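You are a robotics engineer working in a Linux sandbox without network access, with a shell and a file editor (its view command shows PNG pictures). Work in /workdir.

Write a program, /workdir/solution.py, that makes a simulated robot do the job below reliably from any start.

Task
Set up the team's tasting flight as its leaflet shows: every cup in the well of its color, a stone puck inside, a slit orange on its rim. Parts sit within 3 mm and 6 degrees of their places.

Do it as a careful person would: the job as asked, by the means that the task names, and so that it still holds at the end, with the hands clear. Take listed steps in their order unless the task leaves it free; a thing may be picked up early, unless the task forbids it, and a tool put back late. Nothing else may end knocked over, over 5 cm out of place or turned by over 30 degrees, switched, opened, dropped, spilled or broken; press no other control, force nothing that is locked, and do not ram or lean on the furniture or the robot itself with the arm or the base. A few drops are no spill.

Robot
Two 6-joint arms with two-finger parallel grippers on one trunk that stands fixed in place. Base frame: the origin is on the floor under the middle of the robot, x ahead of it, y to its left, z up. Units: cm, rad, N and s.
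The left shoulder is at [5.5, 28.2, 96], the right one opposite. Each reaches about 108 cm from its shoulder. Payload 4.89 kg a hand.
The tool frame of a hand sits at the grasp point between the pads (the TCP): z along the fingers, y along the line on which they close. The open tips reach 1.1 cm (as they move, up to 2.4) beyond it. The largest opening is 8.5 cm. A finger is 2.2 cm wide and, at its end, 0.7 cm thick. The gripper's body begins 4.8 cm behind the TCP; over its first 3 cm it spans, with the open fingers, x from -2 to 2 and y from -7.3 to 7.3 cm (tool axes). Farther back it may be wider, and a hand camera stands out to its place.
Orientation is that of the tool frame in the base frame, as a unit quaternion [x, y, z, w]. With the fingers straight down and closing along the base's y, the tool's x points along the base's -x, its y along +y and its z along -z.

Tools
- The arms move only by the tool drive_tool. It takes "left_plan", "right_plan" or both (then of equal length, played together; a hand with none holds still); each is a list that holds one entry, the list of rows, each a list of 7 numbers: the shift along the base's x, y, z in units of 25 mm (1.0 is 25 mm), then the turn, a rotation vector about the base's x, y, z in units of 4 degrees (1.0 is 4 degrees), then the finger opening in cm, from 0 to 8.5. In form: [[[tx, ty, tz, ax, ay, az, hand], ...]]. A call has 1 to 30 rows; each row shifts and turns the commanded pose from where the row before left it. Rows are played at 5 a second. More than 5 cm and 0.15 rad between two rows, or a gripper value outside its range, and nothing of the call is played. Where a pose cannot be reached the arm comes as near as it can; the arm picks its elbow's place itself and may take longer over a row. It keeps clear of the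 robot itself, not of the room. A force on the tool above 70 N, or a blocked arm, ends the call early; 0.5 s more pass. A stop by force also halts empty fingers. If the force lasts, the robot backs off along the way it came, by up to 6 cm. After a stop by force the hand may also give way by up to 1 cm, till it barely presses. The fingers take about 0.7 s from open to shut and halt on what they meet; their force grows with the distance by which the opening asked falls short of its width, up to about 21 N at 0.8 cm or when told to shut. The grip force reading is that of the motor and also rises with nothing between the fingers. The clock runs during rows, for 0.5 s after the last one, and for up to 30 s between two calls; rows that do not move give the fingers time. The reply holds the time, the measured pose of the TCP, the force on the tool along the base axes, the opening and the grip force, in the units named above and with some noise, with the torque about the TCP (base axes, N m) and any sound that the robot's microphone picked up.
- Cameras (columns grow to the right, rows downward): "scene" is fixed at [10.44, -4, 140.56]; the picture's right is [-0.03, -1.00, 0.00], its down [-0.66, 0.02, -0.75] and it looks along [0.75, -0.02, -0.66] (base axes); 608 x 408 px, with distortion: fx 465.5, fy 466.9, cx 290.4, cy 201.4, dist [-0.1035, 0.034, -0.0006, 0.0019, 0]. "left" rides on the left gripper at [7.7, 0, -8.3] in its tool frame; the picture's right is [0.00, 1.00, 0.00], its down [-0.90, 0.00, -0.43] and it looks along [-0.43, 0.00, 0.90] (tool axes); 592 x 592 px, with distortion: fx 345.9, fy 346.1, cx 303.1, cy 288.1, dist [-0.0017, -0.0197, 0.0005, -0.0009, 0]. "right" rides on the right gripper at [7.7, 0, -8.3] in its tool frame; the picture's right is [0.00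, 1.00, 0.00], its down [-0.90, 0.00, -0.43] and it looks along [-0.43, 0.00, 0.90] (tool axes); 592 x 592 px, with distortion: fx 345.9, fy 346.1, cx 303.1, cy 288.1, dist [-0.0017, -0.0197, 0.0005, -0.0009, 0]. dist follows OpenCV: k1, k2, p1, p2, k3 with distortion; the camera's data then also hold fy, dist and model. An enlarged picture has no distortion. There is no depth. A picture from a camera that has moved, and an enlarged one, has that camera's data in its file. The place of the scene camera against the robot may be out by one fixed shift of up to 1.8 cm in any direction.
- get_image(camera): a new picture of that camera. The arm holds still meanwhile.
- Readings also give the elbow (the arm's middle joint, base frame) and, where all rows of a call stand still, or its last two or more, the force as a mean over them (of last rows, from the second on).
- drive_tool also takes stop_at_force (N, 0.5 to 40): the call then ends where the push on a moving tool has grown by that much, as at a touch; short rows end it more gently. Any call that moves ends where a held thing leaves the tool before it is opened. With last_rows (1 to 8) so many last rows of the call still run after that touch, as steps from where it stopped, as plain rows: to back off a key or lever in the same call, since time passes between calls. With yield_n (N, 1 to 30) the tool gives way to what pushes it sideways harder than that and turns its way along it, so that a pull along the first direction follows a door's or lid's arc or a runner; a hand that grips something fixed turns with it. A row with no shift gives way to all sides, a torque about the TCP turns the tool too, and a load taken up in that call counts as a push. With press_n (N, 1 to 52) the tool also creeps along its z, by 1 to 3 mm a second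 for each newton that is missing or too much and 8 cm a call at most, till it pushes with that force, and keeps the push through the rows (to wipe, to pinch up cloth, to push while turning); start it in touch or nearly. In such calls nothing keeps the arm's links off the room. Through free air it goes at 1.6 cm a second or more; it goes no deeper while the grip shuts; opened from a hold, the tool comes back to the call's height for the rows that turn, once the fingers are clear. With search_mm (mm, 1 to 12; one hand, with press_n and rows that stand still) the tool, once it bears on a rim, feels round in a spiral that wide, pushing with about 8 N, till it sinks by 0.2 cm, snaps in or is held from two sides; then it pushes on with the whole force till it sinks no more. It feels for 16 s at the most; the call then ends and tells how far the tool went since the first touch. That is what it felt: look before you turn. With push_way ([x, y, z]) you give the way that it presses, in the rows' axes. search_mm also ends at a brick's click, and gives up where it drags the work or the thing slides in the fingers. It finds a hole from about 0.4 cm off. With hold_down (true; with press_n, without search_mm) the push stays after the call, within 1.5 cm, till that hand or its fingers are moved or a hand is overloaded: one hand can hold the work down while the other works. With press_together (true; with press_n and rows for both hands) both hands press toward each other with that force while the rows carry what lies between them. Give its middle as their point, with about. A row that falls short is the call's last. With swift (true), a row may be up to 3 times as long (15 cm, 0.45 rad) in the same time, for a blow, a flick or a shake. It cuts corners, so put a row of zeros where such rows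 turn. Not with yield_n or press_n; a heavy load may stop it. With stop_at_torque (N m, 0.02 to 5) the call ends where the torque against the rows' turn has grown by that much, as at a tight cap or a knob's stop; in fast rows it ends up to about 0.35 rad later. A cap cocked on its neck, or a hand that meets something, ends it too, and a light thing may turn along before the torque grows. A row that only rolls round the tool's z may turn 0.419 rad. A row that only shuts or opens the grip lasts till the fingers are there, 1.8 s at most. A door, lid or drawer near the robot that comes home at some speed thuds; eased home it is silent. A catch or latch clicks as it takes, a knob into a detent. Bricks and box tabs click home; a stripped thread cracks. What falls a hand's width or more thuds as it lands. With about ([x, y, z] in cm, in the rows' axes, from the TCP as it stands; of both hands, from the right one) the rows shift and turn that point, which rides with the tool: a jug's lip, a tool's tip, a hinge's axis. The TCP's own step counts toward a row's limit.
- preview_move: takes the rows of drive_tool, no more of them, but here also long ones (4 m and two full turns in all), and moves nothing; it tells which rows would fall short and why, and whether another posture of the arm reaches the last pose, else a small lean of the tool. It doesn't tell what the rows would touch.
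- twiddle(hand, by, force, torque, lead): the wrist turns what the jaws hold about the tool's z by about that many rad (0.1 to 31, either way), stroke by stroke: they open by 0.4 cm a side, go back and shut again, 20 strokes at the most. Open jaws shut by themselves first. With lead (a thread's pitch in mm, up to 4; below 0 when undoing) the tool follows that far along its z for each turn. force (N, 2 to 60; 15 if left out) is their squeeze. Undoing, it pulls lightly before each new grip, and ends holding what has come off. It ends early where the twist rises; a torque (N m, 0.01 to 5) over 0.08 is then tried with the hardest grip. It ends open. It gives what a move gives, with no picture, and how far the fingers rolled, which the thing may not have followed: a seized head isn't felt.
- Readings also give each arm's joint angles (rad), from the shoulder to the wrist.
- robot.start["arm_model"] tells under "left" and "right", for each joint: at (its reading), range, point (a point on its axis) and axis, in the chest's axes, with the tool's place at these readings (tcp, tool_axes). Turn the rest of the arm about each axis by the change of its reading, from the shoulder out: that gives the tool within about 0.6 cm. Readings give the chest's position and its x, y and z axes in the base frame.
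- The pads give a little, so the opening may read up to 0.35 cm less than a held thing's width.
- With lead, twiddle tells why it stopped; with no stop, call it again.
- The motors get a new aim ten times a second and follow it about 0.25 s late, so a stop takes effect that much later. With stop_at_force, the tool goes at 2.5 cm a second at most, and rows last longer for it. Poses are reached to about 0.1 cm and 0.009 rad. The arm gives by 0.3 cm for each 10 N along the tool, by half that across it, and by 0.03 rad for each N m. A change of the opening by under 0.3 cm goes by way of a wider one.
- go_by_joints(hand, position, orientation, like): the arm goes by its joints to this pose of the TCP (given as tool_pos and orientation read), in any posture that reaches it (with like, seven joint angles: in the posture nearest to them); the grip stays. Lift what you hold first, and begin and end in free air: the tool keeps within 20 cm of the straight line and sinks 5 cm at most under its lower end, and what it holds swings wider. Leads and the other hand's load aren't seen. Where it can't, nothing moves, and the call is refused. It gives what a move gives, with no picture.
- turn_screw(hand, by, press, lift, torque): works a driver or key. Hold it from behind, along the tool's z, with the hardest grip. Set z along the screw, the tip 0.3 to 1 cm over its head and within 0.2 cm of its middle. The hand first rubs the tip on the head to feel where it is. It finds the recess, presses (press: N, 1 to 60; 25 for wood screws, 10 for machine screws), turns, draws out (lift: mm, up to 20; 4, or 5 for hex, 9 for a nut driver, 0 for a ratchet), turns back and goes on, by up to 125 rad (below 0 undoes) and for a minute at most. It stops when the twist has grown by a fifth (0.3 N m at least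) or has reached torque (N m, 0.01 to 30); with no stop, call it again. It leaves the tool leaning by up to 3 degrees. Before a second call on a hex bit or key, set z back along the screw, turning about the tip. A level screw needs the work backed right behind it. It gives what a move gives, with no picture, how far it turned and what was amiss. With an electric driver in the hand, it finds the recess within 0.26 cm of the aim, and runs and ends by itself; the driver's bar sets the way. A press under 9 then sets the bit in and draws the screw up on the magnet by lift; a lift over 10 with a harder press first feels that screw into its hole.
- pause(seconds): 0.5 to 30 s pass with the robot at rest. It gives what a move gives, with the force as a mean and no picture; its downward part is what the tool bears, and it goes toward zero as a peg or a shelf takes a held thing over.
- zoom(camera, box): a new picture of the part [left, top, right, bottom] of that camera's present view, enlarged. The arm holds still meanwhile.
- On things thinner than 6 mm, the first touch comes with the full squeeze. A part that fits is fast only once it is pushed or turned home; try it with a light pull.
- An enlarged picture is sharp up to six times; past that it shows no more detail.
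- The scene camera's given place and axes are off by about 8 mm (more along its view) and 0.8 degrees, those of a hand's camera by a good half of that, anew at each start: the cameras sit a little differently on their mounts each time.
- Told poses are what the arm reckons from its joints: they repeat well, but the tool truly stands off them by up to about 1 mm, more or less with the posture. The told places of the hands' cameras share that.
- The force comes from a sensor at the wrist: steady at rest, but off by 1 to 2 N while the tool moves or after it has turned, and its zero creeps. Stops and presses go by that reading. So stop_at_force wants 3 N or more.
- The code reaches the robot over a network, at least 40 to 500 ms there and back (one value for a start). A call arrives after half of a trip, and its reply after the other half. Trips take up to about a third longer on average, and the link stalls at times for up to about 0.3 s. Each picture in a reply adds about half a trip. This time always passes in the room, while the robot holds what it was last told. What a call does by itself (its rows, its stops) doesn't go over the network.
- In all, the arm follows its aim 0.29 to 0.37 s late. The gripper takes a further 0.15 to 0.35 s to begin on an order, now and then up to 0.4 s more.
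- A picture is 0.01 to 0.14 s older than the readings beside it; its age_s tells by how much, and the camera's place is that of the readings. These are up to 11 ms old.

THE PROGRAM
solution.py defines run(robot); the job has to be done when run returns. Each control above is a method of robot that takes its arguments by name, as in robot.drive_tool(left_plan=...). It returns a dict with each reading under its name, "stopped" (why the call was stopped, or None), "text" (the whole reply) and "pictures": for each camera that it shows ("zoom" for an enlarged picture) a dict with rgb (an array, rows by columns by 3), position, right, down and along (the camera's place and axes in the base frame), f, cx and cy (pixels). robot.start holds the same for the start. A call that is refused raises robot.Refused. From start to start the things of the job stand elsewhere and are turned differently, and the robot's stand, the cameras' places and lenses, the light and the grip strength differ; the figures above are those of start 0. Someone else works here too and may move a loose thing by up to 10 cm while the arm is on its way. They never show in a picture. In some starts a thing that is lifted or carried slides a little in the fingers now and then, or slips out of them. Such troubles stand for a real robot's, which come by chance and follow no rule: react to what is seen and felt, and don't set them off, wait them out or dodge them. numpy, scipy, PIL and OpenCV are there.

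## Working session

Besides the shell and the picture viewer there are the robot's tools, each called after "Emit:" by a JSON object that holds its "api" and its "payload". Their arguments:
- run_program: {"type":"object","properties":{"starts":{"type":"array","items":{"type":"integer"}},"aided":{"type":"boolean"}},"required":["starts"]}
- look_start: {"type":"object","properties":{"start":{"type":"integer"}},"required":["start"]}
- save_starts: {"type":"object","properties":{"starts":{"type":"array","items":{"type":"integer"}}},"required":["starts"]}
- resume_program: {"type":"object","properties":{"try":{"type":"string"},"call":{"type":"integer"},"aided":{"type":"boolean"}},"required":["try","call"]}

Start 0 reads:
time_s: 0.0
left_tool_pos: [71.91, 26.06, 98.63]
left_orientation: [0.001, 1.0, 0.0, 0.0]
left_force: [0.0, 0.0, 0.0]
left_ft_torque: [0.0, 0.0, 0.0]
left_finger_gap: 8.51
left_grasp_force: 0.1
left_joint angles: [0.038, 0.461, 0.0, 1.4, 1.861, 1.571, 0.037]
left_elbow: [24.91, 40.61, 134.11]
right_tool_pos: [53.23, -28.2, 108.17]
right_orientation: [0.0, 1.0, 0.0, 0.0]
right_force: [0.0, 0.0, 0.0]
right_ft_torque: [0.0, 0.0, 0.0]
right_finger_gap: 8.51
right_grasp_force: 0.1
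right_joint angles: [0.009, -0.031, 0.0, 1.759, 1.728, 1.571, 0.009]
right_elbow: [4.61, -41.31, 138.49]
chest position: [0.01, 0.01, 95.98]
chest axes: [[1.0, -0.0002, 0.0], [0.0002, 1.0, 0.0], [0.0, 0.0, 1.0]]
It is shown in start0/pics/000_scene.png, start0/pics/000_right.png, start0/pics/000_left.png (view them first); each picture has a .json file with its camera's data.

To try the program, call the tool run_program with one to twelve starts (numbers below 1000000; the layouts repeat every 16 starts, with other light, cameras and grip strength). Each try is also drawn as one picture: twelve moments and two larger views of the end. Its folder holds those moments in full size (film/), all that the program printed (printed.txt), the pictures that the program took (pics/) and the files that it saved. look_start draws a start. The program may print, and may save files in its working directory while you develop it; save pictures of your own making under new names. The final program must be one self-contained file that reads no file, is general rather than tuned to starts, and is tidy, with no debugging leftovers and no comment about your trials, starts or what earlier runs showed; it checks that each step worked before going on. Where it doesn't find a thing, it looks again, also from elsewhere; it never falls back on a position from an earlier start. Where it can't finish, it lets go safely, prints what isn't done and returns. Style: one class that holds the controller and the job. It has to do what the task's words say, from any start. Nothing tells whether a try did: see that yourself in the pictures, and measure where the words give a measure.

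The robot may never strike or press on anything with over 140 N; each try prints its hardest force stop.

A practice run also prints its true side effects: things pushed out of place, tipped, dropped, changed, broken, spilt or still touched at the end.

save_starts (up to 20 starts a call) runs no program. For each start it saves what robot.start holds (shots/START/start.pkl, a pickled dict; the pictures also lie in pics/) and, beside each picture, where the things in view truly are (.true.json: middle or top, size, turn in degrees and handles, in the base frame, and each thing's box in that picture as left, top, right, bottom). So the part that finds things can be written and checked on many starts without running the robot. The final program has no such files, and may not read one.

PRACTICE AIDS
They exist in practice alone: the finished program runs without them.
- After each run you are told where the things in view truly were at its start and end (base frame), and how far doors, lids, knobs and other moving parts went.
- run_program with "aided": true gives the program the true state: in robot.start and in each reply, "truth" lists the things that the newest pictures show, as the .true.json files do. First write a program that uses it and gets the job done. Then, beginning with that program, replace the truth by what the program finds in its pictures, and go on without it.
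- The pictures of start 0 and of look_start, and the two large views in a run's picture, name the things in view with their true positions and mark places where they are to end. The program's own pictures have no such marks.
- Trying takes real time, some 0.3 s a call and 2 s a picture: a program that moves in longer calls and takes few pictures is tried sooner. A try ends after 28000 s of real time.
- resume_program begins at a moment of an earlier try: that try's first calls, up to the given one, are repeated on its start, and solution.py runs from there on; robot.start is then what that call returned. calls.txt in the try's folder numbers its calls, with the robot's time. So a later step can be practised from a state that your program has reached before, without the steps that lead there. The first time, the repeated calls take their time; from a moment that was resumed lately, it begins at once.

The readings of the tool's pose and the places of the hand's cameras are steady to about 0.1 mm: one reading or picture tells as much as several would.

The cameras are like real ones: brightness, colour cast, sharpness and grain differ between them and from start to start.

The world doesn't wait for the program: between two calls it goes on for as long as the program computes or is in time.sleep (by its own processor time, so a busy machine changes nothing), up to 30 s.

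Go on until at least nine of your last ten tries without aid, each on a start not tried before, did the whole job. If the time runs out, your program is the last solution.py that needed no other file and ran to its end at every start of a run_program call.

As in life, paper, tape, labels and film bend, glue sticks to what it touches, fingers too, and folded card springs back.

```bash
cd /workdir; ls -laR . | head -50; cat start0/pics/*.json; nproc; free -g; python3 -c "import cv2, numpy, scipy; print(cv2.__version__, numpy.__version__, scipy.__version__)"; pip list 2>/dev/null
```

```text
.:
total 16
drwxr-xr-x  4 agent agent 4096 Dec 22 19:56 .
drwxr-xr-x 22 root  root  4096 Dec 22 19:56 ..
drwxr-xr-x  2 agent agent 4096 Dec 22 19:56 pics
drwxr-xr-x  3 agent agent 4096 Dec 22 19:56 start0

./pics:
total 8
drwxr-xr-x 2 agent agent 4096 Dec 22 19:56 .
drwxr-xr-x 4 agent agent 4096 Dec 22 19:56 ..

./start0:
total 12
drwxr-xr-x 3 agent agent 4096 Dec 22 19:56 .
drwxr-xr-x 4 agent agent 4096 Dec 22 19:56 ..
drwxr-xr-x 2 agent agent 4096 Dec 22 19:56 pics

./start0/pics:
total 1364
drwxr-xr-x 2 agent agent   4096 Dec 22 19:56 .
drwxr-xr-x 3 agent agent   4096 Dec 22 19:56 ..
-rw-r--r-- 1 agent agent    272 Jan  1  1970 000_left.json
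-rw-r--r-- 1 agent agent 449635 Jan  1  1970 000_left.png
-rw-r--r-- 1 agent agent    274 Jan  1  1970 000_right.json
-rw-r--r-- 1 agent agent 521043 Jan  1  1970 000_right.png
-rw-r--r-- 1 agent agent    274 Jan  1  1970 000_scene.json
-rw-r--r-- 1 agent agent 398773 Jan  1  1970 000_scene.png
{"position": [64.28, 26.03, 106.96], "right": [0.0003, 1.0, -0.0006], "down": [0.9027, -0.0, 0.4302], "along": [0.4302, -0.0008, -0.9027], "f": 345.9, "cx": 303.1, "cy": 288.1, "fy": 346.1, "dist": [-0.0017, -0.0197, 0.0005, -0.0009, 0], "model": "radial", "age_s": 0.048}{"position": [45.43, -28.13, 116.4], "right": [-0.0001, 1.0, -0.001], "down": [0.9027, 0.0005, 0.4303], "along": [0.4303, -0.0009, -0.9027], "f": 345.9, "cx": 303.1, "cy": 288.1, "fy": 346.1, "dist": [-0.0017, -0.0197, 0.0005, -0.0009, 0], "model": "radial", "age_s": 0.034}{"position": [10.44, -4.0, 140.56], "right": [-0.0285, -0.9996, 0.0], "down": [-0.6615, 0.0189, -0.7497], "along": [0.7494, -0.0214, -0.6618], "f": 465.5, "cx": 290.4, "cy": 201.4, "fy": 466.9, "dist": [-0.1035, 0.034, -0.0006, 0.0019, 0], "model": "radial", "age_s": 0.049}2
               total        used        free      shared  buff/cache   available
Mem:               3           0           3           0           0           3
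Swap:              0           0           0
4.12.0 2.3.5 1.16.1
```

View /workdir/start0/pics/000_scene.png

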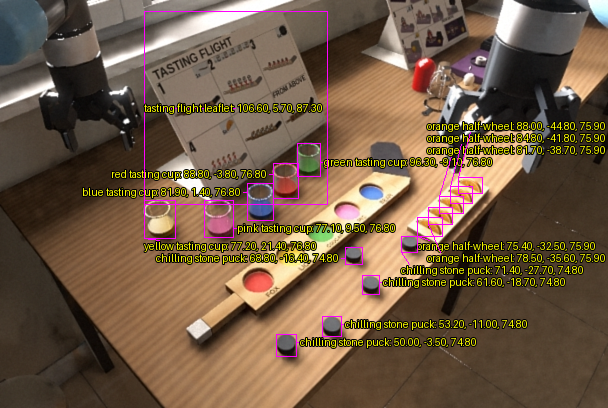

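View /workdir/start0/pics/000_left.png

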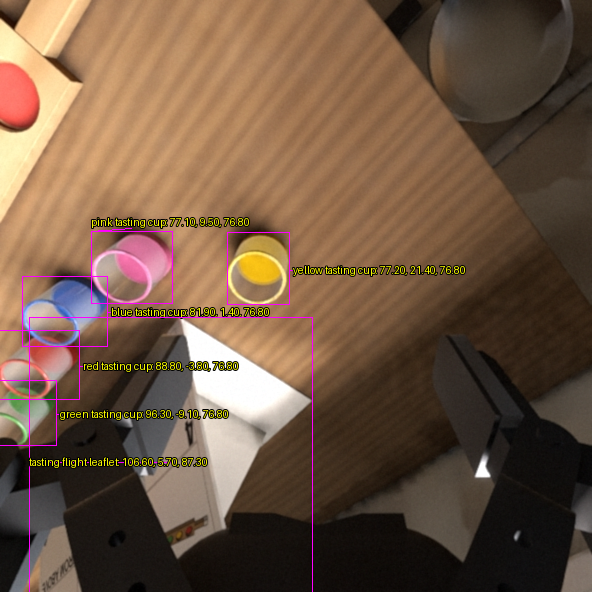

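View /workdir/start0/pics/000_right.png

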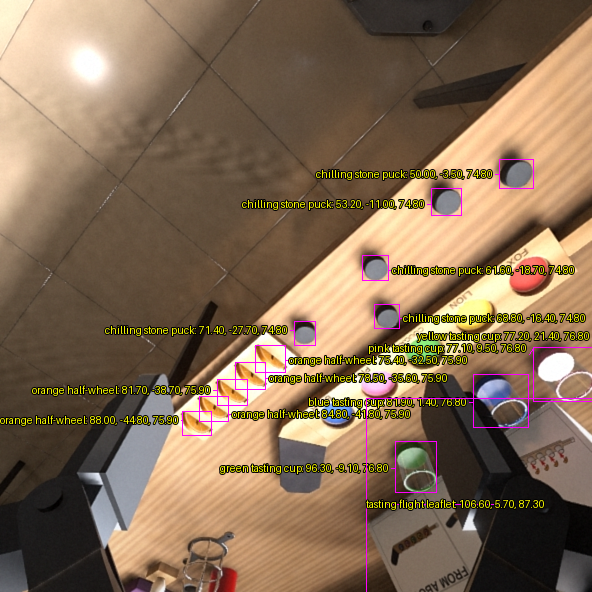

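Emit:
{"api": "save_starts", "payload": {"starts": [0,1,2,3,4,5,6,7,8,9,10,11,12,13,14,15]}}

```text
shots/0: start.pkl, pics/000_scene.true.json, pics/000_right.true.json, pics/000_left.true.json
shots/1: start.pkl, pics/000_scene.true.json, pics/000_right.true.json, pics/000_left.true.json
shots/2: start.pkl, pics/000_scene.true.json, pics/000_right.true.json, pics/000_left.true.json
shots/3: start.pkl, pics/000_scene.true.json, pics/000_right.true.json, pics/000_left.true.json
shots/4: start.pkl, pics/000_scene.true.json, pics/000_right.true.json, pics/000_left.true.json
shots/5: start.pkl, pics/000_scene.true.json, pics/000_right.true.json, pics/000_left.true.json
shots/6: start.pkl, pics/000_scene.true.json, pics/000_right.true.json, pics/000_left.true.json
shots/7: start.pkl, pics/000_scene.true.json, pics/000_right.true.json, pics/000_left.true.json
shots/8: start.pkl, pics/000_scene.true.json, pics/000_right.true.json, pics/000_left.true.json
shots/9: start.pkl, pics/000_scene.true.json, pics/000_right.true.json, pics/000_left.true.json
shots/10: start.pkl, pics/000_scene.true.json, pics/000_right.true.json, pics/000_left.true.json
shots/11: start.pkl, pics/000_scene.true.json, pics/000_right.true.json, pics/000_left.true.json
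shots/12: start.pkl, pics/000_scene.true.json, pics/000_right.true.json, pics/000_left.true.json
shots/13: start.pkl, pics/000_scene.true.json, pics/000_right.true.json, pics/000_left.true.json
shots/14: start.pkl, pics/000_scene.true.json, pics/000_right.true.json, pics/000_left.true.json
shots/15: start.pkl, pics/000_scene.true.json, pics/000_right.true.json, pics/000_left.true.json
```

```bash
cd /workdir; ls -R shots/0; cat shots/0/pics/000_scene.true.json; python3 -c "
import pickle
d=pickle.load(open('shots/0/start.pkl','rb'))
for k,v in d.items():
    if k=='pictures':
        for c,p in v.items(): print(c,{a:(b.shape if a=='rgb' else b) for a,b in p.items()})
    else: print(k,v)
"
python3 -c "
from PIL import Image
for g in range(4):
    im=Image.new('RGB',(1216*1,816))
    for i in range(4):
        im.paste(Image.open(f'shots/{g*4+i}/pics/000_scene.png'),((i%2)*608,(i//2)*408))
    im.resize((1824,1224),Image.LANCZOS).save(f'pics/m{g}.png')
"
```

```text
shots/0:
pics
start.pkl

shots/0/pics:
000_left.json
000_left.png
000_left.true.json
000_right.json
000_right.png
000_right.true.json
000_scene.json
000_scene.png
000_scene.true.json
{"time_s": 0.0, "things": [{"name": "red tasting cup", "centre": [88.8, -3.8, 76.8], "size": [5.2, 5.2, 5.6], "yaw": -42.0, "tilt": 0, "foot_top_z": [74.0, 79.6], "box": [273, 163, 298, 198]}, {"name": "chilling stone puck", "centre": [50.0, -3.5, 74.8], "size": [3.0, 3.0, 1.6], "yaw": 171.0, "tilt": 0, "foot_top_z": [74.0, 75.6], "box": [276, 334, 296, 356]}, {"name": "orange half-wheel", "centre": [75.4, -32.5, 75.9], "size": [5.4, 0.7, 2.7], "yaw": 46.0, "tilt": 0, "foot_top_z": [74.5, 77.2], "box": [417, 217, 442, 236]}, {"name": "yellow tasting cup", "centre": [77.2, 21.4, 76.8], "size": [5.2, 5.2, 5.6], "yaw": 43.0, "tilt":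 0, "foot_top_z": [74.0, 79.6], "box": [144, 200, 175, 238]}, {"name": "chilling stone puck", "centre": [53.2, -11.0, 74.8], "size": [3.0, 3.0, 1.6], "yaw": 16.0, "tilt": 0, "foot_top_z": [74.0, 75.6], "box": [322, 316, 341, 336]}, {"name": "orange half-wheel", "centre": [78.5, -35.6, 75.9], "size": [5.4, 0.7, 2.7], "yaw": 46.0, "tilt": 0, "foot_top_z": [74.5, 77.2], "box": [428, 207, 452, 224]}, {"name": "green tasting cup", "centre": [96.3, -9.1, 76.8], "size": [5.2, 5.2, 5.6], "yaw": -104.0, "tilt": 0, "foot_top_z": [74.0, 79.6], "box": [297, 143, 320, 176]}, {"name": "chilling stone puck", "centre": [71.4, -27.7, 74.8], "size": [3.0, 3.0, 1.6], "yaw": 117.0, "tilt": 0, "foot_top_z": [74.0, 75.6], "box": [401, 236, 417, 252]}, {"name": "orange half-wheel", "centre": [81.7, -38.7, 75.9], "size": [5.4, 0.7, 2.7], "yaw": 46.0, "tilt": 0, "foot_top_z": [74.5, 77.2], "box": [439, 196, 463, 213]}, {"name": "pink tasting cup", "centre": [77.1, 9.5, 76.8], "size": [5.2, 5.2, 5.6], "yaw": 103.0, "tilt": 0, "foot_top_z": [74.0, 79.6], "box": [204, 200, 233, 237]}, {"name": "chilling stone puck", "centre": [61.6, -18.7, 74.8], "size": [3.0, 3.0, 1.6], "yaw": -47.0, "tilt": 0, "foot_top_z": [74.0, 75.6], "box": [362, 275, 379, 294]}, {"name": "orange half-wheel", "centre": [84.8, -41.8, 75.9], "size": [5.4, 0.7, 2.7], "yaw": 46.0, "tilt": 0, "foot_top_z": [74.5, 77.2], "box": [450, 186, 472, 203]}, {"name": "blue tasting cup", "centre": [81.9, 1.4, 76.8], "size": [5.2, 5.2, 5.6], "yaw": -39.0, "tilt": 0, "foot_top_z": [74.0, 79.6], "box": [247, 183, 273, 220]}, {"name": "chilling stone puck", "centre": [68.8, -16.4, 74.8], "size": [3.0, 3.0, 1.6], "yaw": -161.0, "tilt": 0, "foot_top_z": [74.0, 75.6], "box": [345, 247, 362, 264]}, {"name": "orange half-wheel", "centre": [88.0, -44.8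, 75.9], "size": [5.4, 0.7, 2.7], "yaw": 46.0, "tilt": 0, "foot_top_z": [74.5, 77.2], "box": [458, 177, 482, 193]}, {"name": "tasting flight leaflet", "centre": [106.6, 5.7, 87.3], "size": [42.0, 19.3, 26.5], "yaw": -40.0, "tilt": 0, "foot_top_z": [74.0, 100.5], "box": [144, 11, 327, 204]}]}stopped None
text time_s: 0.0
left_tool_pos: [71.91, 26.06, 98.63]
left_orientation: [0.001, 1.0, 0.0, 0.0]
left_force: [0.0, 0.0, 0.0]
left_ft_torque: [0.0, 0.0, 0.0]
left_finger_gap: 8.51
left_grasp_force: 0.1
left_joint angles: [0.038, 0.461, 0.0, 1.4, 1.861, 1.571, 0.037]
left_elbow: [24.91, 40.61, 134.11]
right_tool_pos: [53.23, -28.2, 108.17]
right_orientation: [0.0, 1.0, 0.0, 0.0]
right_force: [0.0, 0.0, 0.0]
right_ft_torque: [0.0, 0.0, 0.0]
right_finger_gap: 8.51
right_grasp_force: 0.1
right_joint angles: [0.009, -0.031, 0.0, 1.759, 1.728, 1.571, 0.009]
right_elbow: [4.61, -41.31, 138.49]
chest position: [0.01, 0.01, 95.98]
chest axes: [[1.0, -0.0002, 0.0], [0.0002, 1.0, 0.0], [0.0, 0.0, 1.0]]
time_s 0.0
left_tool_pos [71.91, 26.06, 98.63]
left_orientation [0.001, 1.0, 0.0, 0.0]
left_force [0.0, 0.0, 0.0]
left_ft_torque [0.0, 0.0, 0.0]
left_finger_gap 8.51
left_grasp_force 0.1
left_joint angles [0.038, 0.461, 0.0, 1.4, 1.861, 1.571, 0.037]
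left_elbow [24.91, 40.61, 134.11]
right_tool_pos [53.23, -28.2, 108.17]
right_orientation [0.0, 1.0, 0.0, 0.0]
right_force [0.0, 0.0, 0.0]
right_ft_torque [0.0, 0.0, 0.0]
right_finger_gap 8.51
right_grasp_force 0.1
right_joint angles [0.009, -0.031, 0.0, 1.759, 1.728, 1.571, 0.009]
right_elbow [4.61, -41.31, 138.49]
chest position [0.01, 0.01, 95.98]
chest axes [[1.0, -0.0002, 0.0], [0.0002, 1.0, 0.0], [0.0, 0.0, 1.0]]
scene {'position': array([ 10.44,  -4.  , 140.56]), 'right': array([-0.0285, -0.9996,  0.    ]), 'down': array([-0.6615,  0.0189, -0.7497]), 'along': array([ 0.7494, -0.0214, -0.6618]), 'f': 465.5, 'cx': 290.4, 'cy': 201.4, 'fy': 466.9, 'dist': array([-0.1035,  0.034 , -0.0006,  0.0019,  0.    ]), 'model': 'radial', 'age_s': 0.049, 'rgb': (408, 608, 3)}
right {'position': array([ 45.43, -28.13, 116.4 ]), 'right': array([-1.e-04,  1.e+00, -1.e-03]), 'down': array([9.027e-01, 5.000e-04, 4.303e-01]), 'along': array([ 4.303e-01, -9.000e-04, -9.027e-01]), 'f': 345.9, 'cx': 303.1, 'cy': 288.1, 'fy': 346.1, 'dist': array([-0.0017, -0.0197,  0.0005, -0.0009,  0.    ]), 'model': 'radial', 'age_s': 0.034, 'rgb': (592, 592, 3)}
left {'position': array([ 64.28,  26.03, 106.96]), 'right': array([ 3.e-04,  1.e+00, -6.e-04]), 'down': array([ 0.9027, -0.    ,  0.4302]), 'along': array([ 4.302e-01, -8.000e-04, -9.027e-01]), 'f': 345.9, 'cx': 303.1, 'cy': 288.1, 'fy': 346.1, 'dist': array([-0.0017, -0.0197,  0.0005, -0.0009,  0.    ]), 'model': 'radial', 'age_s': 0.048, 'rgb': (592, 592, 3)}
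arm_model {'left': {'at': [0.03822, 0.46129, 0.0, 1.3994, 1.86052, 1.57132, 0.03735], 'range': [[-2.96706, 2.96706], [-1.65806, 1.95477], [0.0, 0.0], [0.03491, 2.86234], [-1.15192, 4.76475], [-2.96706, 2.96706], [-3.05433, 3.05433]], 'point': [[6.0, 42.0, 0.0], [5.47, 28.21, 0.0], [5.47, 28.21, 0.0], [24.88, 40.58, 38.06], [62.41, 39.14, 26.85], [61.93, 26.45, 26.85], [71.92, 26.07, 16.84]], 'axis': [[0.0, 0.0, -1.0], [0.0382, 0.9993, 0.0], [0.0, 0.0, 0.0], [0.0382, 0.9993, 0.0], [-0.0382, -0.9993, 0.0], [0.9993, -0.0382, -0.0003], [0.0003, -0.0005, 1.0]], 'slides': [False, False, False, False, False, False, False], 'tcp': [71.92, 26.08, 2.64], 'tool_axes': [[-1.0, 0.0009, 0.0003], [0.0009, 1.0, 0.0005], [-0.0003, 0.0005, -1.0]]}, 'right': {'at': [0.00873, -0.03229, 0.0, 1.75947, 1.72735, 1.57062, 0.0089], 'range': [[-2.96706, 2.96706], [-1.65806, 1.95477], [0.0, 0.0], [0.03491, 2.86234], [-1.15192, 4.76475], [-2.96706, 2.96706], [-3.05433, 3.05433]], 'point': [[6.0, -42.0, 0.0], [5.88, -28.2, 0.0], [5.88, -28.2, 0.0], [4.62, -41.31, 42.48], [43.34, -40.98, 36.37], [43.23, -28.28, 36.37], [53.23, -28.19, 26.37]], 'axis': [[0.0, 0.0, 1.0], [-0.0087, 1.0, 0.0], [0.0, 0.0, 0.0], [-0.0087, 1.0, 0.0], [0.0087, -1.0, 0.0], [-1.0, -0.0087, 0.0], [0.0, 0.0001, -1.0]], 'slides': [False, False, False, False, False, False, False], 'tcp': [53.23, -28.19, 12.16], 'tool_axes': [[-1.0, 0.0002, 0.0], [0.0002, 1.0, 0.0001], [0.0, 0.0001, -1.0]]}}
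```

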